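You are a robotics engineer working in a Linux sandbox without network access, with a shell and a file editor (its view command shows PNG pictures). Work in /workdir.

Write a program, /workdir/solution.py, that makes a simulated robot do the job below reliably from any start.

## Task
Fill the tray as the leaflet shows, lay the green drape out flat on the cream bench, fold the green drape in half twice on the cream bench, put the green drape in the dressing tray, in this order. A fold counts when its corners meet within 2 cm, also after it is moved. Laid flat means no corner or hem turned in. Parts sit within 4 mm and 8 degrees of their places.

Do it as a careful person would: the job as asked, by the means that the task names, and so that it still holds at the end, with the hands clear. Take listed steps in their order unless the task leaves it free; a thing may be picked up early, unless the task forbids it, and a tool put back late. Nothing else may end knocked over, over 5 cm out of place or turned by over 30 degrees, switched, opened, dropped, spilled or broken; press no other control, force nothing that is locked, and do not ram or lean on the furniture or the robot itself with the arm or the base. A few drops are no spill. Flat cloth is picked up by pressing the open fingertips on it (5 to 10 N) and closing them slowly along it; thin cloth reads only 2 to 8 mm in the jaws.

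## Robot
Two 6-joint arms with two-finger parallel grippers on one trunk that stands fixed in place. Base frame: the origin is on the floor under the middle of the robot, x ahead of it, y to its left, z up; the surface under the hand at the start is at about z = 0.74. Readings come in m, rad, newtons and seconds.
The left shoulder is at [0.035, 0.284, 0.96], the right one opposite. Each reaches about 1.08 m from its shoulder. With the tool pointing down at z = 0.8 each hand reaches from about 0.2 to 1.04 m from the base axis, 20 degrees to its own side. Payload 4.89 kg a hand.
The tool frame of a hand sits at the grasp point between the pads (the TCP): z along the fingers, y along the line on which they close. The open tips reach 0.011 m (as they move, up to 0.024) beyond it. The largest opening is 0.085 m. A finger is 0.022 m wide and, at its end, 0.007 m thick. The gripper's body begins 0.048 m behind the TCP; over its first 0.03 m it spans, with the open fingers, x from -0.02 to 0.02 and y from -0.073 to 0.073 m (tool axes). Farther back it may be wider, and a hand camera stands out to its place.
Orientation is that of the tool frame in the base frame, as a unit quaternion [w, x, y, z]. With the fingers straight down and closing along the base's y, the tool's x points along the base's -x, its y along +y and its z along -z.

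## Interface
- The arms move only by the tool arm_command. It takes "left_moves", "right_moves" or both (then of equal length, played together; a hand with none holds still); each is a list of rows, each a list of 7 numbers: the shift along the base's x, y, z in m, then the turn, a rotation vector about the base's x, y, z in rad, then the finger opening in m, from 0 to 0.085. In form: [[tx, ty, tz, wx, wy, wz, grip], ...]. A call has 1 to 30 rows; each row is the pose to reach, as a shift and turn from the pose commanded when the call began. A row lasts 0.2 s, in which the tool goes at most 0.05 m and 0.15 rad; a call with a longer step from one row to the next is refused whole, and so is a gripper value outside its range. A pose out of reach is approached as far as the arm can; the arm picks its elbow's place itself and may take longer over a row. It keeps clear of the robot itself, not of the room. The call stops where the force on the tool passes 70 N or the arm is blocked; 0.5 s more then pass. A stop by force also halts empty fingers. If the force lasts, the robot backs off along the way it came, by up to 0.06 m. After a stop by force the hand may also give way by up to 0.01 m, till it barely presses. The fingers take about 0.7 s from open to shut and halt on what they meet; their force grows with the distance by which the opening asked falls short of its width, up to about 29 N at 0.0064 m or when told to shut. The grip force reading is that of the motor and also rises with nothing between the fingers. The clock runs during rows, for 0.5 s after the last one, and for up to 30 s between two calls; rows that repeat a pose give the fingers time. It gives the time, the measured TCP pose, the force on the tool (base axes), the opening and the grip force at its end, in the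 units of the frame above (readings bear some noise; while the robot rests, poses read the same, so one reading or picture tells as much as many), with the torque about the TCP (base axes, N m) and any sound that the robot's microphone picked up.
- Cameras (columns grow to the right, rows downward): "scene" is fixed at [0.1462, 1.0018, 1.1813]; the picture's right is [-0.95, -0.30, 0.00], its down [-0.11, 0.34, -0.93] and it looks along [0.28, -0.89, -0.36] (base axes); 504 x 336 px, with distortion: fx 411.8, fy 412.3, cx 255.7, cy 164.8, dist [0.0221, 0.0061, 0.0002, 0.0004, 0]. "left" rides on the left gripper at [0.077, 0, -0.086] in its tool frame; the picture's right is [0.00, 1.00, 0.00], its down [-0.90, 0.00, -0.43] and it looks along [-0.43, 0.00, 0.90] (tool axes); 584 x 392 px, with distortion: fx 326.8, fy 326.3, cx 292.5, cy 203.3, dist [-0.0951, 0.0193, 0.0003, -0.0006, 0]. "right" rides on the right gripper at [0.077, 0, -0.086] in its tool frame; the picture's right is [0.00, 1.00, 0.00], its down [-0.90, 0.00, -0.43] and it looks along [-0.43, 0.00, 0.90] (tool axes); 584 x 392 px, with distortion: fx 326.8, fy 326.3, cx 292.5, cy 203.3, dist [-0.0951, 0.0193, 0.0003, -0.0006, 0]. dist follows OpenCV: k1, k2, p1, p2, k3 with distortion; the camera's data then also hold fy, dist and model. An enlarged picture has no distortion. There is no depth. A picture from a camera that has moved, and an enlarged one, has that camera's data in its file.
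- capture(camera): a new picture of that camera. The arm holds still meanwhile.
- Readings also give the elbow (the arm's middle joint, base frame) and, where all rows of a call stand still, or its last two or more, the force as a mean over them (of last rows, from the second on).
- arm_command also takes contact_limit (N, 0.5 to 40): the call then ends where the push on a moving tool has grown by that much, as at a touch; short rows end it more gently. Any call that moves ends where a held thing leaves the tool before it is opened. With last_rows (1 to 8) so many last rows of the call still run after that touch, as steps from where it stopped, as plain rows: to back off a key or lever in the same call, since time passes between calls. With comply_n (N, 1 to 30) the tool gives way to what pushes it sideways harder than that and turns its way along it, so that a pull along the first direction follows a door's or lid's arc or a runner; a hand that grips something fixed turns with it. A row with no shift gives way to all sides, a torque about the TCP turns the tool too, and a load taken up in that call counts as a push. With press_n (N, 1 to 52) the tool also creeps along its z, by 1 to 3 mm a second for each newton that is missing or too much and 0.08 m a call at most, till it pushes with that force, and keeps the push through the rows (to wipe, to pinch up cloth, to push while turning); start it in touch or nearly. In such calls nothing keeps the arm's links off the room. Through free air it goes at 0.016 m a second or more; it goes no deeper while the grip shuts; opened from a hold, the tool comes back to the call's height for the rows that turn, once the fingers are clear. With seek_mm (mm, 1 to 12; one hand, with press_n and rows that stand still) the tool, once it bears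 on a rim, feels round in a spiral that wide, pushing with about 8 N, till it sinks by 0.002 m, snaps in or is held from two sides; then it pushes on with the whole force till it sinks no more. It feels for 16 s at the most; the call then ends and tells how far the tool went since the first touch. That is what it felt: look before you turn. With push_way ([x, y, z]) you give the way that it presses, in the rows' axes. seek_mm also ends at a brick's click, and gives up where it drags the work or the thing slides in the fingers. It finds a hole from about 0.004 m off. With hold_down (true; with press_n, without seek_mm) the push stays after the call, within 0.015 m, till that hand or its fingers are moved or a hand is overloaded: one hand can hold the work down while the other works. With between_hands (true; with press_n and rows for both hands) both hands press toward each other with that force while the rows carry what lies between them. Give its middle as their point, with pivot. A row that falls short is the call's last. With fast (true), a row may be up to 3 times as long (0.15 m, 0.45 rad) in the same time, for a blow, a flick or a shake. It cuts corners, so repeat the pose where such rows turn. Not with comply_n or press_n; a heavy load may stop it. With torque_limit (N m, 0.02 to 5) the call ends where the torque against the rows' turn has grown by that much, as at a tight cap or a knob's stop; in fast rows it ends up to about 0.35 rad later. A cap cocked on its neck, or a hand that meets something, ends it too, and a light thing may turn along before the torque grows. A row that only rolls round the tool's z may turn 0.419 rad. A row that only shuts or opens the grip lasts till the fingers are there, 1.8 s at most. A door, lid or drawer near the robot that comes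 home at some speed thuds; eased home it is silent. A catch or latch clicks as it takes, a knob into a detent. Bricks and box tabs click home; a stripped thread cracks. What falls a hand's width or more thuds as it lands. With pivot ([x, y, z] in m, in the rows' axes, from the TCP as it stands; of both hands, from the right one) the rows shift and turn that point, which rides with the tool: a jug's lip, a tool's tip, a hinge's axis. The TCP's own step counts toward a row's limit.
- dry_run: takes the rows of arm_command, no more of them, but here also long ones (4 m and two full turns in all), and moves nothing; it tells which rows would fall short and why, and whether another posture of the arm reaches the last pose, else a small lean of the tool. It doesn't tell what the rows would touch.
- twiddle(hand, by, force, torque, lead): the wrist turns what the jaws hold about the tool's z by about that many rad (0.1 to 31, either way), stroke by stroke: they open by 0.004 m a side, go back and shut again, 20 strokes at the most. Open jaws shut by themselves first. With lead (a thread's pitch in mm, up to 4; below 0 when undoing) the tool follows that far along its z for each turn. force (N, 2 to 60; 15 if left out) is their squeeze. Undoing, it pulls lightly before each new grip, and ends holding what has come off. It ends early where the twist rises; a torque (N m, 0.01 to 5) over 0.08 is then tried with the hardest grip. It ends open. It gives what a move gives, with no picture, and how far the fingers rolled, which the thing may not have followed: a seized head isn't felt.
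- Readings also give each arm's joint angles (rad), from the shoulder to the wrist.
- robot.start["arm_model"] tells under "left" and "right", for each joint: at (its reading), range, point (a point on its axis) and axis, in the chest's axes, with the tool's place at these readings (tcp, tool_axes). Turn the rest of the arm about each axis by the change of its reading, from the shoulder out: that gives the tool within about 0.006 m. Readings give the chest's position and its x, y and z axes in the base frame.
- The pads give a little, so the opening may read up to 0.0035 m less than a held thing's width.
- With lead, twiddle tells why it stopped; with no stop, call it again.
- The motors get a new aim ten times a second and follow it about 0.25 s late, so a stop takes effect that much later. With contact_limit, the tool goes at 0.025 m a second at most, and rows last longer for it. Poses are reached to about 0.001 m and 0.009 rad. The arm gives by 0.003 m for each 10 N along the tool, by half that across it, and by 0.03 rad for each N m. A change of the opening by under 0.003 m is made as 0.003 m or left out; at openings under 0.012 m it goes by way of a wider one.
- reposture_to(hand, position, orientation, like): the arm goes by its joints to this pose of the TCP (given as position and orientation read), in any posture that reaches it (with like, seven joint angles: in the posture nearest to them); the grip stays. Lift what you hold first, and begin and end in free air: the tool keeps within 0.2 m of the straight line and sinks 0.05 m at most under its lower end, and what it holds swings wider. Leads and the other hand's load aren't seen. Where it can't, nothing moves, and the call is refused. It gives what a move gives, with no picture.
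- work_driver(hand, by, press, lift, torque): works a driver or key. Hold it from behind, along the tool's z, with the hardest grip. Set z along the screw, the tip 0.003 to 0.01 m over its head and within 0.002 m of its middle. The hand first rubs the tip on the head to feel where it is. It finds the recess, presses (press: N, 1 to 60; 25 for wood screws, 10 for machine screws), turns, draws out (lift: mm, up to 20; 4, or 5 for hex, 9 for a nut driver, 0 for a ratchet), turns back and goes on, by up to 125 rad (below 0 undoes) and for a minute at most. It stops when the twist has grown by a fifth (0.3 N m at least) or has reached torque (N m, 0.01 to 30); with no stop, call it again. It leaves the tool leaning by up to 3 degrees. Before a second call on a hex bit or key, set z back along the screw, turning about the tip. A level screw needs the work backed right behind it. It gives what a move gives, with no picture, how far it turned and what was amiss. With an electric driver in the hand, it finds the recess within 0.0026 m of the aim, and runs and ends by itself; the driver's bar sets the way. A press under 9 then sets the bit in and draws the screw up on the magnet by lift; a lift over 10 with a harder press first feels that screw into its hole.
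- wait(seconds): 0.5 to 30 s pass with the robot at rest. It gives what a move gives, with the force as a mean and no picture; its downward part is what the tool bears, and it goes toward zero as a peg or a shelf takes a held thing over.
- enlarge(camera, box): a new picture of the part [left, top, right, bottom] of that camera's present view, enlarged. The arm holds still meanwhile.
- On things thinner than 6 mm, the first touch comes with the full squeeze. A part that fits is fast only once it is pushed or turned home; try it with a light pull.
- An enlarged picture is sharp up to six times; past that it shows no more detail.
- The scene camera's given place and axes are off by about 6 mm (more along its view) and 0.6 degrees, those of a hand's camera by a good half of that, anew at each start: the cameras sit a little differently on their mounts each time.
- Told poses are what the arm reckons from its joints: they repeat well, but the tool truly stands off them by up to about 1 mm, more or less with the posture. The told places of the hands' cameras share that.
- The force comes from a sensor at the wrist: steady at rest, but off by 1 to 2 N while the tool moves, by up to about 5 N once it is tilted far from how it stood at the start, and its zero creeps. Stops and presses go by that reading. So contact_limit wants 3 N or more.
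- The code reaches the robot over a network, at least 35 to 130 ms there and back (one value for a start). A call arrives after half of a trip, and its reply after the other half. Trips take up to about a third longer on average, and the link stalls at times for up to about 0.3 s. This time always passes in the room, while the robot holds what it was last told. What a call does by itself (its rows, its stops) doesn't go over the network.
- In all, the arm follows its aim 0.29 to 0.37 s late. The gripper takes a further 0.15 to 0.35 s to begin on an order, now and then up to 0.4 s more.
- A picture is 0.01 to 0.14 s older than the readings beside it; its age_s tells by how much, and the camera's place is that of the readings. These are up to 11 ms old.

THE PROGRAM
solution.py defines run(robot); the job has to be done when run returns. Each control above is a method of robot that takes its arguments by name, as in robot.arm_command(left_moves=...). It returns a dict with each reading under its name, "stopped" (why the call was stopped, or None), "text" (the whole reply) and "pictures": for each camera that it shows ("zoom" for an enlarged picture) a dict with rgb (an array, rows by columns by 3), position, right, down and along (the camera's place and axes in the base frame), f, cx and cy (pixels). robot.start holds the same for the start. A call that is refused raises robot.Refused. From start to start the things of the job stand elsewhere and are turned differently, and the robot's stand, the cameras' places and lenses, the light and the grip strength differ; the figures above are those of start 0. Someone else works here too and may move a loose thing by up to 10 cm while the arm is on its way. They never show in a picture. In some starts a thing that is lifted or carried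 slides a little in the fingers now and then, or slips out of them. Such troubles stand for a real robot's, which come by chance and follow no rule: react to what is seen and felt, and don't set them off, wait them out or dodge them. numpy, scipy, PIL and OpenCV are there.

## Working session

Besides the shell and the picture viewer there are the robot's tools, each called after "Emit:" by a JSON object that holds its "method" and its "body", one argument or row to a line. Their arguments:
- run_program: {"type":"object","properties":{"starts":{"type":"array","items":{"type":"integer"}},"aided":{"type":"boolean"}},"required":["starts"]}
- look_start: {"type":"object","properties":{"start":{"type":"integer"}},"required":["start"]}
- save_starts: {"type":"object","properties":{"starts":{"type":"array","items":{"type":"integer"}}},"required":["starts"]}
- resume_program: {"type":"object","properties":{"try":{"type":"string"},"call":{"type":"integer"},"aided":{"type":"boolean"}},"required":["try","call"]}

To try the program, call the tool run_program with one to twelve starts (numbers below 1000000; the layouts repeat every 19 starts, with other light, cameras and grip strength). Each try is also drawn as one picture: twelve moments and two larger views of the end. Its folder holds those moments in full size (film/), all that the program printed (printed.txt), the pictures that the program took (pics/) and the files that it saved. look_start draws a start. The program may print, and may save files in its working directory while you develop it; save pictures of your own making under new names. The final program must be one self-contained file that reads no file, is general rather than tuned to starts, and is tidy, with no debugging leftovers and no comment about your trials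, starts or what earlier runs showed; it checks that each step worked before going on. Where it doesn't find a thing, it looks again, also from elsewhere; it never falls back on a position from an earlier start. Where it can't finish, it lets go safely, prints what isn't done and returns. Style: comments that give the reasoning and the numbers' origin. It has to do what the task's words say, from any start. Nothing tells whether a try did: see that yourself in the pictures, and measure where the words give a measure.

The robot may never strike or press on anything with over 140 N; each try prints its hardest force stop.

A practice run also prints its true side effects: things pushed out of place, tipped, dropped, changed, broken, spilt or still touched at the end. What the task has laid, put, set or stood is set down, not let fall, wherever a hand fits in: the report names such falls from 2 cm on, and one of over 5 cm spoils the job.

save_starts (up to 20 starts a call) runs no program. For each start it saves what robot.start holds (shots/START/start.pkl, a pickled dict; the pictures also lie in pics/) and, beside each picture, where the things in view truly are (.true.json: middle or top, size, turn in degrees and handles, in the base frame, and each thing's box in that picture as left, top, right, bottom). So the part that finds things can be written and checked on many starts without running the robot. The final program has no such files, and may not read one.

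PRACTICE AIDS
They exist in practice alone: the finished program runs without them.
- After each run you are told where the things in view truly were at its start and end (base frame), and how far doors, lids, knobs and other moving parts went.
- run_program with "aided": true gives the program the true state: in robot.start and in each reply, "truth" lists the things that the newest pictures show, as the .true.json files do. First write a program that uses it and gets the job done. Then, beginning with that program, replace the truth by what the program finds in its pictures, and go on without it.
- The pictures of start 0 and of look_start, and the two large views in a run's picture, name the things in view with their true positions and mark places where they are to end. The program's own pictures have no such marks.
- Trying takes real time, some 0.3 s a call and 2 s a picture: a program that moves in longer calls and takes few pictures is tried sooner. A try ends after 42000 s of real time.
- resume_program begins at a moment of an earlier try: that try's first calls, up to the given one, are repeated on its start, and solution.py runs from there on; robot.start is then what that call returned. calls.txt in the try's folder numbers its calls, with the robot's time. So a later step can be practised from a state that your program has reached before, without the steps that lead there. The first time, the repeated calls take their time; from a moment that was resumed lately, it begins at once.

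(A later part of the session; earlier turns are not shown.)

```bash
cd /workdir; cat src/50_drape.py
```

```text
# ---------------------------------------------------------------- handling the drape

HOLDS_CLOTH = 0.0012        # one layer reads about 0.0025 in the jaws, none reads 0
ROUNDS = 60                 # of looking and handling; the whole usually takes about ten
# Openings that mean a sound grip. Less is a layer short; over 0.014 is a ridge jammed crosswise.
ANY_LAYERS, ONE_LAYER = (0.0017, 0.014), (0.0017, 0.0033)
TWO_LAYERS, FOUR_LAYERS = (0.0033, 0.014), (0.0036, 0.016)


class Draper:
    """Spreads, folds and packs the drape.

    The cloth keeps a crease where it is bent right back, and it slides badly. So it is always
    lifted clear and then drawn on, trailing on the side on which it leaves the fingers."""

    def __init__(self, bench):
        self.bench, self.arms = bench, bench.arms
        self.misses = 0         # tries that failed since the last good grip
        self.stage = 'heap'     # then 'kite', 'open', 'halved', 'quartered' and 'packed'
        self.areas = []         # how open it has come in each round since the last kite
        self.press = {}         # how the fingertips are being pressed on the cloth
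        self.let_go_at = None   # where the right hand last left a corner

    # -- looking

    def patch(self, picture):
        front, y = self.bench.front, self.bench.tray.middle[1]
        # The bench ends 0.835 left of the tray's middle; the scrubs beyond it are greenish too.
        z = BENCH + {'halved': 0.004, 'quartered': 0.006, 'packed': 0.01}.get(self.stage, 0.002)
        return Patch(picture, (front - 0.08, y - 0.25), (front + 0.7, y + 0.87), z, 0.001)

    def view(self):
        """The drape's whole outline, seen from above by the nearer hand."""
        self.arms.rise(HANDS, HOVER)
        in_tray = self.stage == 'packed'
        self.bench.park('left' if in_tray else 'right')
        eye, earlier = self.bench.eyes['right' if in_tray else 'left'], None
        place = np.array([self.bench.front, self.bench.tray.middle[1]])
        place += (0.15, 0.06) if in_tray else (0.05, 0.4)
        for shift in ((0, 0), (0.05, 0), (-0.06, 0), (0.1, -0.2), (0.1, 0.15)):
            picture = eye.look_from(place + shift, 1.3)
            if not eye.bench_tint.any():
                eye.learn_cast(picture)
            patch = self.patch(picture)
            if earlier:
                patch.complete(earlier)
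            earlier = patch
            try:
                outline = Outline(patch)
            except Snag:
                continue
            if outline.whole:
                return outline
            place[1] = (outline.points[:, 1].min() + outline.points[:, 1].max()) / 2
        raise Snag('the drape is not to be seen whole')

    def learn_left_camera(self):
        """Seen from one point at several yaws, the drape must come out at the same place."""
        eye, middle, sightings = self.bench.eyes['left'], self.view().middle, []
        for yaw in (45, -30, -105):
            picture = eye.look_from(middle - [0.05, 0], 1.26, yaw, pitch=-20)
            outline = Outline(self.patch(picture))
            if outline.whole:
                sightings.append((picture, [0], outline.middle[None]))
        if len(sightings) < 2 or np.ptp([s[2] for s in sightings], axis=0).max() > 0.025:
            raise Snag('the views of the drape disagree')
        eye.learn_mount(sightings, np.zeros((1, 2)), CLOTH)

    def still_there(self, hand, outline, xy):
        """Whether the hand, hovering over that place, sees the border where it was."""
        patch = self.bench.eyes[hand].look().around(xy, 0.08, CLOTH, 0.001)
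        green = is_green(patch).astype(np.uint8)
        from_border = sum(cv2.distanceTransform(m, cv2.DIST_L2, 3) for m in (green, 1 - green))
        where = patch.index(outline.points[distance(outline.points, outline.at(outline.nearest(xy))) < 0.03])
        seen = patch.seen[where]
        return seen.sum() < 5 or np.median(from_border[where][seen]) * patch.pixel < 0.016

    # -- taking hold

    def level_ground(self, xy):
        """Whether a fingertip there stands on the bench, or on the tray's free floor."""
        tray = self.bench.tray
        inside = tray.gap(xy) < -0.02 and xy[1] > tray.middle[1] + 0.02
        return xy[0] > self.bench.front + 0.002 and (tray.gap(xy) > 0.013 or inside)

    def pinch_pose(self, hand, xy, yaw, pitch=0):
        """Fingertips on the cloth at xy, or None if out of reach.

        Both tips must bear, so the hand may only pitch; past 35 degrees its camera would touch."""
        tips = xy + np.outer([-0.03, 0, 0.03], toward(yaw + 90))
        if not all(map(self.level_ground, tips)):
            return None
        for p in sorted(range(-35, 36), key=lambda p: abs(p - pitch)):
            target = by_tips(pose(xy, BENCH, yaw, p * toward(yaw)))
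            if p * np.sign(pitch) >= abs(pitch) and reachable(hand, changed(target, rise=0.05), 0.004):
                return target
        return None

    def approach(self, targets, opening):
        return {hand: [changed(p, rise=0.11, grip=opening), changed(p, rise=0.05, grip=opening),
                       changed(p, rise=0.01, grip=opening)] for hand, p in targets.items()}

    def possible(self, targets, *hang):
        """Whether the hands can pinch there and then, if its figures are given, hang the cloth."""
        if any(p is None for p in targets.values()):
            return False
        paths = self.approach(targets, 0.05)
        if hang:
            for hand, path in self.hang_paths(targets, *hang).items():
                paths[hand] += [tips_at(hand, p) for p in path]
        return self.arms.can(paths)

    def touch_down(self, outline, targets, opening, force, hands):
        """Bring the hands over their places, and set the open fingertips of these on the cloth."""
        paths = self.approach(targets, opening)
        self.arms.move({hand: path[:2] for hand, path in paths.items()})
        if not all(self.still_there(hand, outline, fingertips(p)[:2]) for hand, p in targets.items()):
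            raise Snag('the drape has moved')
        free = {hand: self.arms.load(hand) for hand in hands}
        self.arms.move({hand: paths[hand][2:] for hand in hands}, step=0.02, contact_limit=12)
        self.press = {'press_n': force, 'push_way': [0, 0, -1]}
        self.level(free, opening)

    def level(self, free, opening):
        """Press, and roll each hand till its wrist feels both fingertips bear."""
        roll = dict.fromkeys(free, 0)
        for rows in (5, 2, 2, 2, 2, 2):
            self.arms.move({hand: [self.arms.aim[hand]] * rows for hand in free}, **self.press)
            rolled, bearing = {}, True
            for hand in free:
                p, (force, torque) = self.arms.aim[hand], self.arms.load(hand) - free[hand]
                torque -= np.cross(attitude(p).apply([0, 0, TIP]), force * [1, 1, 0])
                lever = torque[:2] @ toward(p[YAW]) / max(force[2], 1)
                if force[2] < 4:
                    bearing = False
                elif abs(lever) > 0.2 * opening:
                    side = np.sign(lever)       # the finger that bears; halve the step on overshoot
                    size = abs(roll[hand]) or 1
                    roll[hand] = side * size * (0.5 if side * roll[hand] < 0 else 1)
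                    tip = [0, side * (opening / 2 + 0.003), TIP]
                    rolled[hand] = [changed(tilted_about(p, roll[hand] * toward(p[YAW] + 90), tip),
                                            rise=0.0005)]
            if rolled:
                self.arms.move(rolled)
            elif bearing:
                return

    def check_grip(self, readings, low=None):
        """Unless each hand's opening is in its range, let go, after going down to the poses `low`."""
        if not all(least <= self.arms.width(hand) < most for hand, (least, most) in readings.items()):
            low = low or {hand: self.arms.aim[hand] for hand in readings}
            self.arms.move({hand: [changed(p, rise=0.004)] for hand, p in low.items()}, step=0.02)
            self.release(low)
            raise Snag('the fingers did not take the cloth as they should')

    def pinch(self, outline, targets, readings, light=False):
        """Press the open fingertips on the cloth and close them slowly along it.

        `readings` names the hands that pinch. A light, short pinch mostly takes the top layer only."""
        opening, force = (0.042, 6) if light else (0.046, 8.5)
        # How a ridge buckles depends on the opening, so it is varied after a miss.
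        self.touch_down(outline, targets, opening + (0, 0.004, -0.003)[self.misses % 3], force, readings)
        self.arms.grip(readings, 0, rows=12, **self.press)
        self.arms.grip(readings, 0)
        self.check_grip(readings)

    def pinch_double(self, outline, targets):
        """Take both layers of the halved drape along its short middle line.

        At the open hems a pinch would leave the under layer behind. So the left hand pinches
        across the crease, which ties the layers together, and lifts them into a tent; the right
        hand closes on the tent's ridge without pressing."""
        aim, near = self.arms.aim, targets['right']
        self.pinch(outline, targets, {'left': ANY_LAYERS})
        # The ridge swings up about its near end, so its far end comes 9 mm nearer.
        nearer = aim['left'][:2] + 0.009 * unit(near[:2] - aim['left'][:2])
        self.arms.go('left', changed(aim['left'], nearer, rise=0.055), step=0.006)
        self.check_grip({'left': TWO_LAYERS}, {'left': targets['left']})
        self.arms.go('right', changed(near, rise=0.03, grip=0.05), changed(near, rise=0.005, grip=0.036),
                     step=0.01)
        # The slight rise keeps these rows at their 0.2 s; rows that only shut last much longer.
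        self.arms.go('right', changed(near, rise=0.006), step=0.0001)
        self.arms.grip(['right'], 0)
        # Lifted slowly, the fingers have time to follow the ridge as its foot narrows.
        self.arms.go('right', changed(near, rise=0.014), step=0.002)
        self.arms.move({hand: [changed(p, rise=0.045)] for hand, p in targets.items()}, step=0.008)
        self.check_grip(dict.fromkeys(HANDS, TWO_LAYERS), targets)

    def release(self, hands, opening=0.05):
        self.arms.grip(hands, opening, rows=3)
        self.arms.move({hand: [changed(self.arms.aim[hand], rise=0.07)] for hand in hands})

    # -- laying down

    def carry(self, paths, step=0.03):
        """Move the fingertips, with the cloth in them, through these poses."""
        self.misses, self.stage = 0, 'heap'     # which it will be, should it slip on the way
        self.arms.move({h: [tips_at(h, p) for p in paths[h]] for h in paths}, step, HOLDS_CLOTH)

    def hang_paths(self, grasps, right_xy, drop, slack=0, twists=None):
        """The fingertips' way up, till they stand side by side with the right ones at right_xy.

        Each wrist turns with the line between the hands, or by its own twist."""
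        start = {hand: at_tips(grasps[hand]) for hand in HANDS}
        line = start['left'][:2] - start['right'][:2]
        span, turn = np.linalg.norm(line) - slack, 90 - heading(line)
        twists = twists or dict.fromkeys(HANDS, turn)
        first, last = start['right'][:2] + line / 2, np.add(right_xy, [0, span / 2])
        low, high = BENCH + min(drop + 0.04, 0.24), BENCH + drop + 0.04
        paths = {hand: [] for hand in HANDS}
        for t in np.linspace(0, 1, 2 + int(abs(turn) / 25)):
            for hand, side in zip(HANDS, (0.5, -0.5)):
                xy = first + (last - first) * t + side * span * turned(unit(line), turn * t)
                paths[hand].append(pose(xy, low + (high - low) * min(1, 1.5 * t),
                                        start[hand][YAW] + twists[hand] * t,
                                        turned(start[hand][TILT], twists[hand] * t)))
        return paths

    def hang(self, *figures):
        """Lift the cloth clear with both hands. Gives the fingertip poses."""
        paths = self.hang_paths(self.arms.aim, *figures)
        self.carry(paths, step=0.035)
        return {hand: path[-1] for hand, path in paths.items()}

    def pull_taut(self, hung):
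        """The left hand draws away till it feels the pull, or a whole hem's length is reached."""
        left, most = self.arms.aim['left'], SIDE - 0.035 - hung['left'][1] + hung['right'][1]
        if most > 0:
            self.arms.go('left', changed(left, left[:2] + [0, most]), step=0.005, contact_limit=3,
                         hold=HOLDS_CLOTH)
            hung['left'][1] += self.arms.aim['left'][1] - left[1] - 0.005

    def follow(self, hung, profile, lead=0):
        """Both hands go through these (x, shift along y, z) side by side.

        The left one leads by that much: ahead, and also upward while the cloth still hangs."""
        self.carry({hand: [changed(hung[hand], (x + ahead, hung[hand][1] + y),
                                   z + ahead * np.interp(z - BENCH, (0.03, 0.06), (0, 1)))
                           for x, y, z in profile] for hand, ahead in (('left', lead), ('right', 0))})

    def draw_on(self, hung, end, height, aside=0, lead=0):
        """Draw the hanging cloth up over the bench's front edge, which smooths it, and let go."""
        front = self.bench.front
        self.follow(hung, [(front - 0.025, 0, BENCH + 0.06), (front + 0.04, 0, BENCH + 0.04),
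                           (end - 0.03, aside, BENCH + 0.03), (end, aside, BENCH + height)], lead)
        self.release(HANDS)

    def lane(self):
        """Where the right hand starts and ends a full length: beside the tray, within its reach."""
        front, y = self.bench.front, self.bench.tray.middle[1] + 0.265
        roomy = reachable('right', pose((front + 0.41, y + 0.03), BENCH + 0.06, tilt=(20, 11)))
        return np.array([front - 0.025, y + 0.03 * roomy]), front + 0.39 + 0.02 * roomy

    # -- spreading

    def lay_kite(self, outline):
        """Hung by one corner, the drape falls into a kite with the opposite corner at its tip."""
        corners = [c.index for c in ranked(outline, outline.corners())]
        for i in corners[self.misses // 2:] + list(range(0, len(outline.points), 25)):
            inward = heading(outline.inward(i))
            # It will trail toward -122 degrees; the wrist must have room to turn with it.
            turn = (-122 - inward + 210) % 360 - 210
            for yaw in (inward, wrapped(inward + 180)):
                target = self.pinch_pose('left', outline.at(i) + 0.033 * outline.inward(i), yaw)
                if -150 < min(yaw, yaw + turn) <= max(yaw, yaw + turn) < 125 \
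                        and self.possible({'left': target}):
                    self.pinch(outline, {'left': target}, {'left': ANY_LAYERS}, light=True)
                    return self.trail(yaw + turn)
        raise Snag('the drape cannot be taken anywhere')

    def trail(self, yaw):
        """Lay what hangs from the left hand along the bench, its tip toward the tray.

        The hand comes down at a flat angle at first, or the tip would roll under."""
        start = at_tips(self.arms.aim['left'])
        foot = np.array([self.bench.front + 0.06, self.bench.tray.middle[1] + 0.185])
        hang = pose(foot, BENCH + 0.54, yaw)
        self.carry({'left': [changed(start, z=max(start[2], BENCH + 0.25)), hang]}, step=0.04)
        short = max(0, self.clearance(foot) - 0.04)
        self.carry({'left': [pose(foot + along * toward(58), BENCH + z, yaw) for along, z in (
            (0, 0.54 - short), (0.26, 0.45 - short), (0.37, 0.37 - short),
            (0.69 - short, 0.06), (0.72 - short, 0.012))]}, step=0.035)
        self.release(['left'])
        self.stage, self.areas = 'kite', []

    def clearance(self, foot):
        """How high over that place the hanging cloth ends, from how much bench shows under it."""
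        back, height, most = 0.38, 0.3, 0.63
        picture = self.bench.eyes['right'].look_from(foot + [0.03, -back], BENCH + height, 90, pitch=25)
        patch = Patch(picture, foot - [0.2, 0.1], foot + [0.2, most], BENCH, 0.003)
        green = cv2.morphologyEx(is_green(patch).astype(np.uint8), cv2.MORPH_OPEN, np.ones((3, 3)))
        beyond = (patch.xy[green > 0, 1] - foot[1]).min(initial=most)
        return height * beyond / (beyond + back)

    def holds(self, outline, right, left):
        """Ways to pinch the border at two of its points: the poses, and each wrist's later turn.

        The cloth buckles best along its weave, so the fingers close along a hem or square to it
        where they can, and only else across the corner."""
        def hold(hand, i, inset, ends, yaw, pitch=0, inward=None):
            """`ends` is the heading of the way into the cloth once it is laid; `yaw`, the hand's then."""
            way = outline.inward(i, 20 if inset > 0.02 else 12)
            turn = (ends - heading(way if inward is None else inward) + 90) % 360 - 90
            return self.pinch_pose(hand, outline.at(i) + inset * way, yaw - turn, pitch), turn

        if self.stage == 'kite':
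            # The hands stand close, so their wrists lean apart. The hem at the tip shows the weave.
            weave = outline.inward(right + 22)
            ways = [(hold('right', right - 18, 0.017, 180, 90, pitch, weave),
                     hold('left', left, 0.036, 180, 90, -pitch, weave)) for pitch in (12, 22)]
            ways += [(hold('right', right, 0.033, 135, 135, pitch), hold('left', left, 0.03, 180, -45, pitch))
                     for pitch in (12, 24, 34)]
        else:
            rights = [hold('right', right + 16, 0.014, 180, 0), hold('right', right, 0.033, 135, 135),
                      hold('right', right, 0.033, 135, -45)]
            # At the end of its reach the left hand has to stand a little askew to the hem.
            square = [hold('left', left - 16, 0.014, 180, skew) for skew in (0, 10, 20)]
            lefts = [min(square, key=lambda way: way[0] is None), hold('left', left, 0.033, 225, 45)]
            ways = [(r, l) for r in rights for l in lefts]
        first = (0, 0, 2, 3)[self.misses % 4]       # two misses speak against that way
        for (right, right_turn), (left, left_turn) in ways[first:] + ways[:first]:
            yield {'right': right, 'left': left}, {'right': right_turn, 'left': left_turn}

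    def pairs(self, outline):
        """Pairs of border points, for the right and the left hand, by which to hang the drape."""
        corners = outline.corners()

        def corner_near(i):
            close = [c.index for c in corners if distance(c.xy, outline.at(i)) < 0.045]
            return min(close, key=lambda k: distance(outline.at(k), outline.at(i)), default=i)

        def along(start, sense, span):
            steps = start + sense * np.arange(len(outline.points))
            return steps[np.argmax(distance(outline.at(steps), outline.at(start)) > span)]

        if self.stage == 'kite':
            tip = corner_near(int(np.argmin(outline.points @ toward(58))))
            return [(tip, along(tip, 1, span)) for span in np.roll((0.19, 0.16, 0.23), -self.misses)]
        known = corner_near(outline.nearest(self.let_go_at + 0.033 * toward(-45)))
        side = [c.index for c in corners if is_square(c) and 0.22 < distance(c.xy, outline.at(known)) < 0.42
                and -40 < heading(outline.at(known) - c.xy) < 50]
        side.sort(key=lambda i: (known - i) % len(outline.points))
        return [(i, known) for i in side + [corner_near(int(np.argmin(outline.points @ toward(45))))]
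                if distance(outline.at(i), outline.at(known)) > 0.22]

    def lay_by_two(self, outline):
        """Hang the drape from both hands and lay it out. False if there is no such hold.

        The hem under the right hand then hangs free and comes to lie on the right, so that the
        next round can take both of its corners."""
        kite, (begin, end) = self.stage == 'kite', self.lane()
        drop, aside = (0.46, 0.05) if kite else (SIDE, 0)
        # On a kite, a second layer in the left hand may be the very hem that is to hang free.
        readings = {'left': ONE_LAYER if kite and self.misses < 2 else ANY_LAYERS, 'right': ANY_LAYERS}
        for right, left in self.pairs(outline):
            for targets, twists in self.holds(outline, right, left):
                figures = begin + [0, aside], drop, 0.025, twists
                if self.possible(targets, *figures):
                    self.pinch(outline, targets, readings, light=kite)
                    hung = self.hang(*figures)
                    self.pull_taut(hung)
                    self.draw_on(hung, end, 0.011, -aside, lead=0.003)
                    self.stage, self.let_go_at = 'open', np.array([end, begin[1]])
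                    return True
        return False

    def spread(self, outline):
        """One round toward a flat drape."""
        # Corners that leave it doubled, and no more open, three times over were no true ones.
        if not self.misses:
            self.areas.append(outline.area / SIDE ** 2)
        stuck = len(self.areas) > 3 and max(self.areas[-3:]) < min(self.areas[-4] + 0.05, 0.85)
        stuck |= len(self.areas) > 1 and self.areas[-1] < 0.4       # two corners are caught up
        if self.stage not in ('kite', 'open') or stuck or self.misses > 3 or not self.lay_by_two(outline):
            self.stage = 'heap'
            self.lay_kite(outline)

    def put_down(self):
        """After a mishap: lay whatever is still held on the bench, and open the hands."""
        holding = [h for h in HANDS if self.arms.aim[h][GRIP] < 0.001 < self.arms.width(h)]
        if not holding:
            return
        for hand in set(HANDS) - set(holding):
            self.arms.grip([hand], 0.05)
            self.bench.park(hand)
        if holding == ['left']:
            return self.trail(np.clip(self.arms.aim['left'][YAW], -140, 90))
        x = np.mean([self.arms.aim[h][0] for h in holding]) - self.bench.front
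        self.arms.rise(holding, BENCH + 0.5)
        self.arms.move({h: [changed(self.arms.aim[h], self.arms.aim[h][:2] + [ahead - x, 0], BENCH + z)
                            for ahead, z in ((0.08, 0.54), (0.22, 0.42), (0.32, 0.06))] for h in holding})
        self.release(holding)

    # -- folding

    def fold_across(self, outline):
        """Lifted by its middle line, the drape hangs in two equal halves."""
        right, left = outline.middle_line(0, 1, 2, 3)
        across = unit(left - right)
        targets = {'left': self.pinch_pose('left', left - 0.017 * across, heading(across) - 180),
                   'right': self.pinch_pose('right', right + 0.017 * across, heading(across))}
        figures = self.lane()[0], SIDE / 2
        if not self.possible(targets, *figures):
            return self.spread(outline)
        self.pinch(outline, targets, dict.fromkeys(HANDS, ANY_LAYERS))
        self.draw_on(self.hang(*figures), self.bench.front + 0.215, 0.011)
        self.stage = 'halved'

    def fold_along(self, outline):
        """The same with the short middle line; the hands lean apart to fit one behind the other."""
        near, far = outline.middle_line(0, 3, 1, 2)
        along, figures = unit(far - near), (self.lane()[0], SIDE / 2)
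        for pitch in (12, 20, 28):
            targets = {'left': self.pinch_pose('left', far - 0.007 * along, heading(along), -pitch),
                       'right': self.pinch_pose('right', near + 0.024 * along, heading(along), pitch)}
            if self.possible(targets, *figures):
                self.pinch_double(outline, targets)
                # The right hand has the deeper bite of the ridge, so the left one leads.
                self.draw_on(self.hang(*figures), self.bench.front + 0.21, 0.014, lead=0.012)
                self.stage = 'quartered'
                return
        self.spread(outline)

    def scoop(self, outline):
        """Take the folded drape by its far edge.

        A pinch on top would leave the lowest of four layers behind. So one finger presses on
        the packet, hard enough to hold all four, while the other turns the edge up against it."""
        _, far_right, far_left, _ = outline.box()
        across, opening, depth, thickness = unit(far_left - far_right), 0.05, 0.033, 0.005
        outward = turned(across, -90)
        ends = {'left': (far_left - 0.032 * across, heading(across) - 180),
                'right': (far_right + 0.022 * across, heading(across))}

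        def roll(width):
            """The outer finger slides on the bench up to the edge, and rises 6 mm as it pushes it."""
            lower = thickness - 0.006 * np.clip((depth - 0.001 - width) / 0.009, 0, 1)
            return np.degrees(np.arcsin(lower / (max(width, 0.016) + 0.007)))

        self.touch_down(outline, {
            hand: by_tips(pose(xy + (opening / 2 - depth) * outward, BENCH + 0.004, yaw,
                               -roll(opening) * outward))
            for hand, (xy, yaw) in ends.items()}, opening, 14, HANDS)
        paths = {}
        for hand, side in zip(HANDS, (-1, 1)):
            start, paths[hand] = self.arms.aim[hand], []
            for width in [*np.linspace(opening, 0, 14)[1:], 0]:
                p = changed(start, start[:2] - outward * (opening - max(width, 0.006)) / 2, grip=width)
                paths[hand].append(tilted_about(p, (roll(opening) - roll(width)) * outward,
                                                [0, side * (width / 2 + 0.003), TIP]))
        self.arms.move(paths, **self.press)
        self.arms.grip(HANDS, 0)
        self.check_grip(dict.fromkeys(HANDS, FOUR_LAYERS))

    def pack(self, outline):
        self.bench.find_tray()
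        self.scoop(outline)
        span = distance(*[at_tips(self.arms.aim[hand])[:2] for hand in HANDS])
        rim, y = self.bench.tray.at(DRAPE_PLACE) - [TRAY_HALF[0], 0]
        hung = self.hang((rim - 0.02, y - span / 2), SIDE / 2)
        # The hands swing round the tray's front rim, against which the packet leans.
        arc = [(rim, TRAY_TOP) + 0.14 * toward(angle) for angle in (110, 80, 55, 35, 15)]
        arc += [(rim + 0.175, TRAY_TOP + 0.013), (rim + 0.205, TRAY_FLOOR + 0.014)]
        self.follow(hung, [(x, 0, z) for x, z in arc])
        self.release(HANDS, 0.06)
        self.stage = 'packed'

    # -- the whole

    def work(self):
        """Look, judge the last step by the outline, and go on; or else spread the drape anew.

        True once it lies neatly in the tray."""
        for _ in range(ROUNDS):
            try:
                self.put_down()
                outline = self.view()
                if self.misses > 2 and self.stage in ('halved', 'quartered'):
                    self.stage = 'heap'
                if self.stage == 'packed' and outline.is_box((0.18, 0.215), (0.18, 0.225), 0.016):
                    return True
                elif self.stage == 'quartered' and outline.is_box((0.183, 0.208), (0.183, 0.211), 0.011):
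                    self.pack(outline)
                elif self.stage == 'halved' and outline.is_box((0.183, 0.204), (0.372, 0.41), 0.0097):
                    self.fold_along(outline)
                elif (outline.is_box((0.378, 0.41), (0.366, 0.41), 0.0115) and self.misses < 3
                      and -0.007 < outline.shear() < 0.0045):
                    self.fold_across(outline)
                else:
                    self.spread(outline)
            except Snag as snag:
                print('Trying again:', snag)
                self.misses += 1
        return False
```

```bash
cd /workdir; cat src/20_parts.py src/30_fill.py
```

```text
# ---------------------------------------------------------------- the tray and the parts

# Colours as (tint, spread), with the bench at tint 0.
STEEL = (-0.08, 0.26), (0.25, 0.18)
INSERT_BLUE = (-0.41, 0.70), (0.18, 0.14)
CAP_BLUE = (-0.62, 0.72), (0.32, 0.25)
CAP_YELLOW = (0.15, -1.2), (0.22, 0.65)
CAP_RED = (0.95, 0.05), (0.45, 0.25)

# The tray is 0.27 by 0.40 and 0.022 high, with a floor 0.004 thick. Places in it are taken
# from its middle: the insert fills its right third, and the drape goes beside that.
TRAY_HALF = np.array([0.135, 0.2])
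TRAY_TOP, TRAY_FLOOR = BENCH + 0.022, BENCH + 0.004
INSERT_MIDDLE, INSERT_SIZE = np.array([0, -0.135]), np.array([0.262, 0.122])
DRAPE_PLACE = np.array([0, 0.06])

# A part is recognised by its top: the colour, radius and depth of its cap, or a pot's inside.
# `grasp` is the TCP's height over its foot: the pads take the straight wall near the top.
Part = namedtuple('Part', 'name colour top_radius top_depth radius height grasp hole')
PARTS = [       # in the leaflet's order, each with the hole that the leaflet gives it
    Part('first gallipot', STEEL, 0.0255, 0, 0.025, 0.040, 0.042, (-0.008, -0.112)),
    Part('second gallipot', STEEL, 0.0255, 0, 0.025, 0.040, 0.042, (-0.088, -0.112)),
    Part('iodine vial', CAP_YELLOW, 0.011, 0.012, 0.016, 0.078, 0.055, (0.082, -0.105)),
    Part('spirit vial', CAP_BLUE, 0.011, 0.012, 0.016, 0.078, 0.055, (0.082, -0.165)),
    Part('suture tube', CAP_RED, 0.013, 0.012, 0.013, 0.077, 0.055, (-0.048, -0.172)),
]
HOLES = np.array([part.hole for part in PARTS])
HOVER = BENCH + 0.135       # a TCP at this height has its fingertips 35 mm over the vials


class Tray:
    def __init__(self, middle, yaw):
        self.middle, self.yaw = middle, yaw

    def at(self, xy):
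        return self.middle + turned(xy, self.yaw)

    def gap(self, xy):
        """How far outside the tray's rim these points are; below 0 inside it."""
        return np.max(np.abs(turned(xy - self.middle, -self.yaw)) - TRAY_HALF, -1)

    def ground(self, xy):
        """The height of what a thing at that place rests on."""
        if self.gap(xy) > 0:
            return BENCH
        on_insert = turned(xy - self.middle, -self.yaw)[1] < INSERT_MIDDLE[1] + INSERT_SIZE[1] / 2
        return TRAY_TOP if on_insert else TRAY_FLOOR


def find_insert(picture):
    """The tray's place to some 5 mm, from the outline of its blue insert."""
    patch = Patch(picture, (0.3, -0.75), (1.15, 0.1), TRAY_TOP, 0.002)
    mask = cv2.morphologyEx((patch.like(INSERT_BLUE) > 0.3).astype(np.uint8), cv2.MORPH_CLOSE,
                            np.ones((3, 3)))
    for outline in patch.outlines(mask)[:4]:
        middle, size, angle = cv2.minAreaRect(outline.astype(np.float32))
        if np.abs(sorted(size, reverse=True) - INSERT_SIZE).max() < 0.025:
            yaw = (angle + (90 if size[0] > size[1] else 0)) % 180 - 90
            return Tray(middle - turned(INSERT_MIDDLE, yaw), yaw)
    return None


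def find_hole(picture, part, guess, leeway):
    def not_insert(patch):
        blue = patch.rgb[..., 2] - patch.rgb[..., 0]
        return np.clip(1 - blue / max(np.percentile(blue, 70), 1), 0, 1)

    xy, step = match_round(picture, guess, TRAY_TOP, part.radius + 0.0012, TRAY_TOP - TRAY_FLOOR,
                           leeway, not_insert, hollow=True)
    return xy if step > 0.3 else None


def find_top(picture, part, guess, leeway, foot=BENCH):
    xy, step = match_round(picture, guess, foot + part.height, part.top_radius, part.top_depth,
                           leeway, lambda patch: patch.like(part.colour))
    return xy if step > 0.45 else None


def find_discs(patch, part, allowed):
    """Where a survey shows that part's top: a disc of its colour with none of it around."""
    reach = int((part.top_radius + 0.012) / patch.pixel)
    away = np.hypot(*np.mgrid[-reach:reach + 1, -reach:reach + 1]) * patch.pixel
    disc, ring = away < part.top_radius - 0.001, away > part.top_radius + 0.004
    score = cv2.filter2D(patch.like(part.colour), -1, disc / disc.sum() - ring / ring.sum())
    score[~allowed] = 0
    found = []
    while score.max() > 0.55:
        found.append(patch.xy[np.unravel_index(score.argmax(), score.shape)])
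        score[distance(patch.xy, found[-1]) < 0.04] = 0
    return found


def edges(image, faint):
    """Edges as complex numbers of twice their angle, so that light and dark count alike.

    Their size goes from 0 to 1 as the step for each pixel passes `faint`."""
    image = np.atleast_3d(image).astype(np.float32)
    slope = [gaussian_filter(image, (1, 1, 0), order) for order in ((1, 0, 0), (0, 1, 0))]
    field = np.mean((slope[0] + 1j * slope[1]) ** 2, -1)
    return field / (np.abs(field) + faint ** 2)


def find_alike(picture, part, low, high, ground, pixel):
    """Places between those corners that look like the part, upright or on its side, best first.

    It may lie on steel, so its outline is matched, and the colour only of a cap. Each place is
    (match from 0 to 1, middle, heading from its top to its foot or None if it stands)."""
    reach = np.arange(-round(0.05 / pixel), round(0.05 / pixel) + 1) * pixel
    grid, found = np.stack(np.meshgrid(reach, reach, indexing='ij'), -1), []
    for z, headings in ((part.height, [None]), (part.radius, range(0, 360, 6))):
        patch = Patch(picture, low, high, ground + z, pixel)
        seen = cv2.erode(patch.seen.astype(np.uint8), np.ones((7, 7)))
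        field, colour = edges(np.log(patch.rgb + 4), 0.012) * seen, patch.like(part.colour)
        scores = []
        for to_foot in headings:
            if to_foot is None:
                shape = cap = distance(grid, 0) < part.top_radius
            else:
                along, aside = np.moveaxis(turned(grid, -to_foot) + [part.height / 2, 0], -1, 0)
                # A vial reaches its full width two cap depths under its top.
                width = np.interp(along, [1.4 * part.top_depth, 2 * part.top_depth],
                                  [part.top_radius, part.radius])
                shape = (along > 0) & (along < part.height) & (np.abs(aside) < width)
                cap = shape & (along < part.top_depth)
            rim = edges(shape, 0.3)
            rim /= np.abs(rim).sum()
            if to_foot is not None and not part.top_depth:
                # A lying pot looks nearly square, but its highlights run along its axis.
                rim = 0.7 * rim - 0.5 * np.exp(2j * np.radians(to_foot)) * shape / shape.sum()
            score = fftconvolve(field, np.conj(rim)[::-1, ::-1], 'same').real
            if part.top_depth:
                score = (score + cv2.filter2D(colour, -1, cap / cap.sum())) / 2
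            scores.append(score)
        best, which = np.max(scores, 0), np.argmax(scores, 0)
        peaks = np.argwhere((best > 0.4) & (best == maximum_filter(best, len(reach) // 2)))
        found += [(best[i, j], patch.xy[i, j], headings[which[i, j]]) for i, j in peaks]
    return sorted(found, key=lambda place: -place[0])


def find_changed(picture, before, part, low, high):
    """Where the part may have got to: places that look like it, and did not look so before."""
    now, then = [Patch(p, low, high, BENCH + part.radius, 0.002) for p in (picture, before)]
    both, ratio = now.seen & then.seen, np.log((now.rgb + 4) / (then.rgb + 4))
    # The median is the change of exposure. What stood still differs by up to 0.06, a part by 0.12 or more.
    change = gaussian_filter(np.abs(ratio - np.median(ratio[both], 0)).mean(-1) * both, 7)
    places = [(match, change[now.index(xy)], xy)
              for match, xy, _ in find_alike(picture, part, low, high, BENCH, 0.002)]
    places.sort(key=lambda place: -place[0] - 3 * min(place[1], 0.2))
    return [xy for _, changed_by, xy in places if changed_by > 0.08]


def find_front(picture, guess_y):
    """The x of the bench's front edge: the nearest line behind which all is cream."""
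    patch = Patch(picture, (0.3, guess_y - 0.25), (0.7, guess_y + 0.45), BENCH, 0.001)
    cream = patch.like(((0, 0), (0.08, 0.09))).sum(1) / np.maximum(patch.seen.sum(1), 1)
    rising = gaussian_filter1d(cream, 2, order=1)
    return patch.xy[np.argmax(rising > 0.6 * rising.max()) + 2, 0, 0]


class Bench:
    """The robot at its work place: the arms, their cameras, and where bench and tray are."""

    def __init__(self, robot):
        self.arms = Arms(robot)
        self.eyes = {hand: Eye(self.arms, hand) for hand in HANDS}
        self.tray = None
        self.front = None           # the x of the bench's front edge
        self.first_survey = None

    def park(self, hand):
        """Out of the other hand's way and view."""
        self.arms.rise([hand], HOVER)
        place = (0.5, 0.55) if hand == 'left' else (0.5, self.tray.middle[1] - 0.12)
        self.arms.go(hand, pose(place, 1.05, grip=OPEN))

    def find_tray(self):
        """Look for the tray; a place known more exactly is kept unless the tray has moved."""
        self.arms.rise(['right'], HOVER)
        eye = self.eyes['right']
        for place in ((0.5, -0.33), (0.4, -0.2), (0.4, -0.5), (0.62, -0.33)):
            picture = eye.look_from(place, 1.3)
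            if self.front is None:
                eye.learn_cast(picture)
            tray = find_insert(picture)
            if tray:
                if self.front is None or distance(tray.at(HOLES), self.tray.at(HOLES)).max() > 0.008:
                    self.tray = tray
                return picture
        raise Snag('the tray is not to be seen')

    def learn_right_camera(self, overview):
        """The holes leave 1 mm of play, less than the camera is off: fit it to those holes."""
        eye, sightings = self.eyes['right'], []
        pictures = [eye.look_from(self.tray.at(INSERT_MIDDLE) - 0.11 * toward(yaw), 1.016, yaw)
                    for yaw in (-80, 0, 90)]
        for picture in pictures + [overview]:
            holes = [find_hole(picture, part, self.tray.at(part.hole), 0.018) for part in PARTS]
            which = [i for i, hole in enumerate(holes) if hole is not None]
            if len(which) >= 3:
                sightings.append((picture, which, np.array([holes[i] for i in which])))
        if len(sightings) < 3:
            raise Snag('the holes of the insert are not to be seen')
        self.tray = Tray(*eye.learn_mount(sightings, HOLES, TRAY_TOP))
        for picture, which, _ in sightings:
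            i = which[0]
            hole = find_hole(picture, PARTS[i], self.tray.at(HOLES[i]), 0.018)
            if hole is None or distance(hole, self.tray.at(HOLES[i])) > 0.003:
                eye.mount = np.zeros(6)
                raise Snag('the views of the tray disagree')

    def survey(self, shift=(0, 0)):
        """A picture of the tray and the strip of bench around it."""
        self.arms.rise(['right'], HOVER)
        place = self.tray.middle + [-0.2, 0.05] + shift
        return self.eyes['right'].look_from(place, 1.28, pitch=-15)

    def get_bearings(self):
        self.park('left')
        self.learn_right_camera(self.find_tray())
        self.first_survey = self.survey()
        self.front = find_front(self.first_survey, self.tray.middle[1])


class Filler:
    """Puts the five parts into the insert with the right hand."""

    VIEWPOINTS = (0, 0), (0.1, 0.15), (0.1, -0.15)

    def __init__(self, bench):
        self.bench, self.arms, self.eye = bench, bench.arms, bench.eyes['right']
        self.tried, self.placed = [], []
        self.others = []        # (xy, top height) of what stands about, from the latest survey
        self.held = None        # the part in the fingers, and the pose in which it was taken

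    # -- looking

    def strip(self):
        """Two corners of the area in which the parts are looked for."""
        front, y = self.bench.front, self.bench.tray.middle[1]
        return (front - 0.04, y - 0.42), (front + 0.42, y + 0.6)

    def within(self, xy):
        """The leaflet, which pictures the same parts, begins 0.43 behind the front edge."""
        return (xy[..., 0] > self.bench.front) & (xy[..., 0] < self.bench.front + 0.39)

    def standing(self, picture, part):
        patch = Patch(picture, *self.strip(), BENCH + part.height, 0.0015)
        return find_discs(patch, part, (self.bench.tray.gap(patch.xy) > 0) & self.within(patch.xy))

    def note_others(self, picture, xy):
        self.others = [(other, BENCH + kind.height) for kind in PARTS[1:]
                       for other in self.standing(picture, kind) if distance(other, xy) > 0.03]
        self.others += [(self.bench.tray.at(p.hole), TRAY_FLOOR + p.height) for p in self.placed]

    def locate(self, part):
        """Where it stands on the bench: first from afar, then from right over it."""
        for shift in self.VIEWPOINTS:
            picture = self.bench.survey(shift)
            for xy in self.standing(picture, part):
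                self.note_others(picture, xy)
                for _ in range(3):
                    self.arms.go('right', self.hover(part, xy))
                    guess, xy = xy, find_top(self.eye.look(), part, xy, 0.025)
                    if xy is None:
                        raise Snag(f'the {part.name} is not where it was')
                    if distance(xy, guess) < 0.006:
                        return xy
        raise Snag(f'the {part.name} is not to be seen')

    def inspect(self, part, xy):
        """From right over that place: the part's middle and the heading to its foot, or None."""
        for _ in range(2):
            found = find_alike(self.eye.look_at(xy), part, xy - 0.08, xy + 0.08,
                               self.bench.tray.ground(xy), 0.001)
            # A top seen from above matches well; a lying part may lean on something, and match less.
            found = [(middle, to_foot) for match, middle, to_foot in found
                     if match > (0.65 if to_foot is None else 0.5) and distance(middle, xy) < 0.035]
            if not found:
                return None
            xy, to_foot = found[0]
        if to_foot is not None and not part.top_depth:
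            to_foot = max(to_foot, to_foot + 180, key=lambda way: self.end_shade(part, xy, way))
        return xy, to_foot

    def end_shade(self, pot, xy, way):
        """How bright one end of a lying pot looks; the open end is far darker than the foot."""
        picture = self.eye.look_at(xy, 0.1 * toward(way))
        end = picture.around(xy + pot.height / 2 * toward(way), 0.004,
                             self.bench.tray.ground(xy) + pot.radius, 0.001)
        return end.rgb.mean() / picture.rgb.mean()

    def is_seated(self, part):
        """Seen from aside, the part's top stands well off the hole, which is as round."""
        hole = self.bench.tray.at(part.hole)
        self.arms.rise(['right'], HOVER)
        found = find_alike(self.eye.look_at(hole, (-0.16, 0)), part, hole - 0.06, hole + 0.06,
                           TRAY_FLOOR, 0.001)
        return any(match > 0.6 and to_foot is None and distance(xy, hole) < 0.007
                   for match, xy, to_foot in found)

    # -- handling

    def hover(self, part, xy):
        """Over it, at the yaw at which the open fingers keep clear of the rim and of other parts."""
        def room(yaw):
            fingers = xy + np.outer([-0.05, 0.05], toward(yaw + 90))
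            gaps = [distance(fingers, other).min() - 0.025 for other, _ in self.others]
            return min(0.025, np.abs(self.bench.tray.gap(fingers)).min(), *gaps)
        return pose(xy, HOVER, max((0, 30, -30, 60, -60, 90), key=room), grip=2 * part.radius + 0.024)

    def squeeze(self, part):
        self.arms.grip(['right'], 0)
        self.held = part, self.arms.aim['right']
        if abs(self.arms.width('right') - 2 * part.radius) > 0.0035:
            self.let_go()
            raise Snag(f'the fingers missed the {part.name}')

    def pick(self, part, hover, z):
        """Down to that height, or to just short of what the fingertips meet, and grip."""
        self.arms.go('right', hover)
        if self.arms.go('right', changed(hover, z=z), step=0.02, contact_limit=8):
            self.arms.go('right', changed(self.arms.aim['right'], rise=0.003))
            if self.arms.aim['right'][2] > z + 0.025:
                self.arms.rise(['right'], HOVER)
                raise Snag(f'something is in the way at the {part.name}')
        self.squeeze(part)

    def carry(self, xy, yaw=0):
        """To that place, 2 cm over whatever is on the way and no higher, in case it slips."""
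        part, start = self.held[0], self.arms.aim['right']
        tops = [top for other, top in self.others if off_segment(other, start[:2], xy) < 0.07]
        z = max(tops + [TRAY_TOP]) + 0.02 + part.grasp
        self.arms.go('right', changed(start, z=max(z, start[2])), pose(xy, z, yaw), hold=part.radius)

    def lower(self, z):
        """Down till the part touches, which it should at that height; gives by how much it is higher."""
        self.arms.go('right', changed(self.arms.aim['right'], z=z - 0.004), step=0.005, contact_limit=5,
                     hold=self.held[0].radius)
        return self.arms.aim['right'][2] - z

    def let_go(self):
        part, self.held = self.held[0], None
        self.arms.grip(['right'], 2 * part.radius + 0.016)
        self.arms.rise(['right'], HOVER)

    def put_back(self):
        """After a mishap: set down what is still held where it was taken."""
        if self.held and self.arms.width('right') > self.held[0].radius:
            taken = self.held[1]
            self.carry(taken[:2], taken[YAW])
            self.arms.go('right', changed(taken, z=self.arms.aim['right'][2]))
            self.lower(taken[2])
            self.let_go()
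        self.held = None

    def stand_up(self, part, xy, to_foot):
        """Lay the part on the tray's free floor, grip it aslant there, and turn it upright.

        The hand pitches between 35 and -55 degrees: farther, its camera or its body would touch."""
        stem = max(part.height / 2, 0.031)      # from the foot, which must land before the fingers
        over_ground, spot = TIP + 0.004, self.bench.tray.at((-0.06, 0.09))
        yaw = (to_foot + 90) % 180 - 90
        pitches = (35, -55) if abs(wrapped(to_foot - yaw)) < 90 else (-55, 35)
        lying, upright = [pose(spot, TRAY_FLOOR + over_ground, -90, pitch * toward(-90)) for pitch in pitches]
        hover = pose(xy + (part.height / 2 - stem) * toward(to_foot), HOVER, yaw, grip=2 * part.radius + 0.018)
        self.pick(part, hover, self.bench.tray.ground(xy) + over_ground)
        self.carry(spot, -90)
        self.lower(lying[2])
        self.arms.grip(['right'], 2 * part.radius + 0.008)
        self.arms.go('right', changed(lying, grip=2 * part.radius + 0.008))
        self.squeeze(part)
        self.arms.go('right', changed(lying, rise=0.04), changed(upright, rise=0.04), hold=part.radius)
        self.lower(TRAY_FLOOR + stem - 0.008)
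        self.let_go()
        return spot

    def retrieve(self, part):
        """Where a part stands that has slipped or been moved, once it is upright; else None."""
        for shift in self.VIEWPOINTS:
            picture = self.bench.survey(shift)
            places = [xy for xy in find_changed(picture, self.bench.first_survey, part, *self.strip())
                      if self.within(xy) and all(distance(xy, self.bench.tray.at(p.hole)) > 0.025
                                                 for p in self.placed)]
            for guess in places[:3]:
                found = self.inspect(part, guess)
                if found:
                    self.note_others(picture, found[0])
                    if found[1] is not None:
                        found = self.inspect(part, self.stand_up(part, *found))
                    if not found or found[1] is not None:
                        raise Snag(f'the {part.name} does not stand')
                    return found[0]
            if self.standing(picture, part):
                break
        return None

    def insert(self, part):
        hole = self.bench.tray.at(part.hole)
        # From a little beyond the hole the camera sees it past the part's foot.
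        self.carry(hole + [0.03 if part.top_depth else 0.045, 0])
        hole = find_hole(self.eye.look(), part, hole, 0.01)
        if hole is None:
            raise Snag(f'the hole for the {part.name} is not where it was')
        self.bench.tray.middle = self.bench.tray.middle + hole - self.bench.tray.at(part.hole)
        above = self.arms.aim['right']
        self.arms.go('right', changed(above, hole), pose(hole, TRAY_TOP + part.grasp + 0.015),
                     step=0.03, hold=part.radius)
        if self.lower(TRAY_FLOOR + part.grasp) > 0.008:
            self.arms.go('right', *[self.arms.aim['right']] * 3, press_n=10, seek_mm=4, hold=part.radius)
            if self.arms.aim['right'][2] - part.grasp > TRAY_TOP - 0.004:
                raise Snag(f'the {part.name} did not go into its hole')
        self.let_go()

    def place(self, part):
        again = part in self.tried
        self.tried.append(part)
        if again:
            self.put_back()
            self.bench.find_tray()
        if not (again and self.is_seated(part)):
            xy = self.retrieve(part) if again else None
            xy = self.locate(part) if xy is None else xy
            in_a_hole = distance(self.bench.tray.at(HOLES), xy).min() < 0.012
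            ground = TRAY_FLOOR if in_a_hole else self.bench.tray.ground(xy)
            self.pick(part, self.hover(part, xy), ground + part.grasp)
            self.insert(part)
            if not self.is_seated(part):
                raise Snag(f'the {part.name} does not sit in its hole')
        self.placed.append(part)

    def check(self):
        """Keep only those as placed that are still seen in their holes."""
        self.bench.park('left')
        self.placed = [part for part in self.placed if self.is_seated(part)]
```

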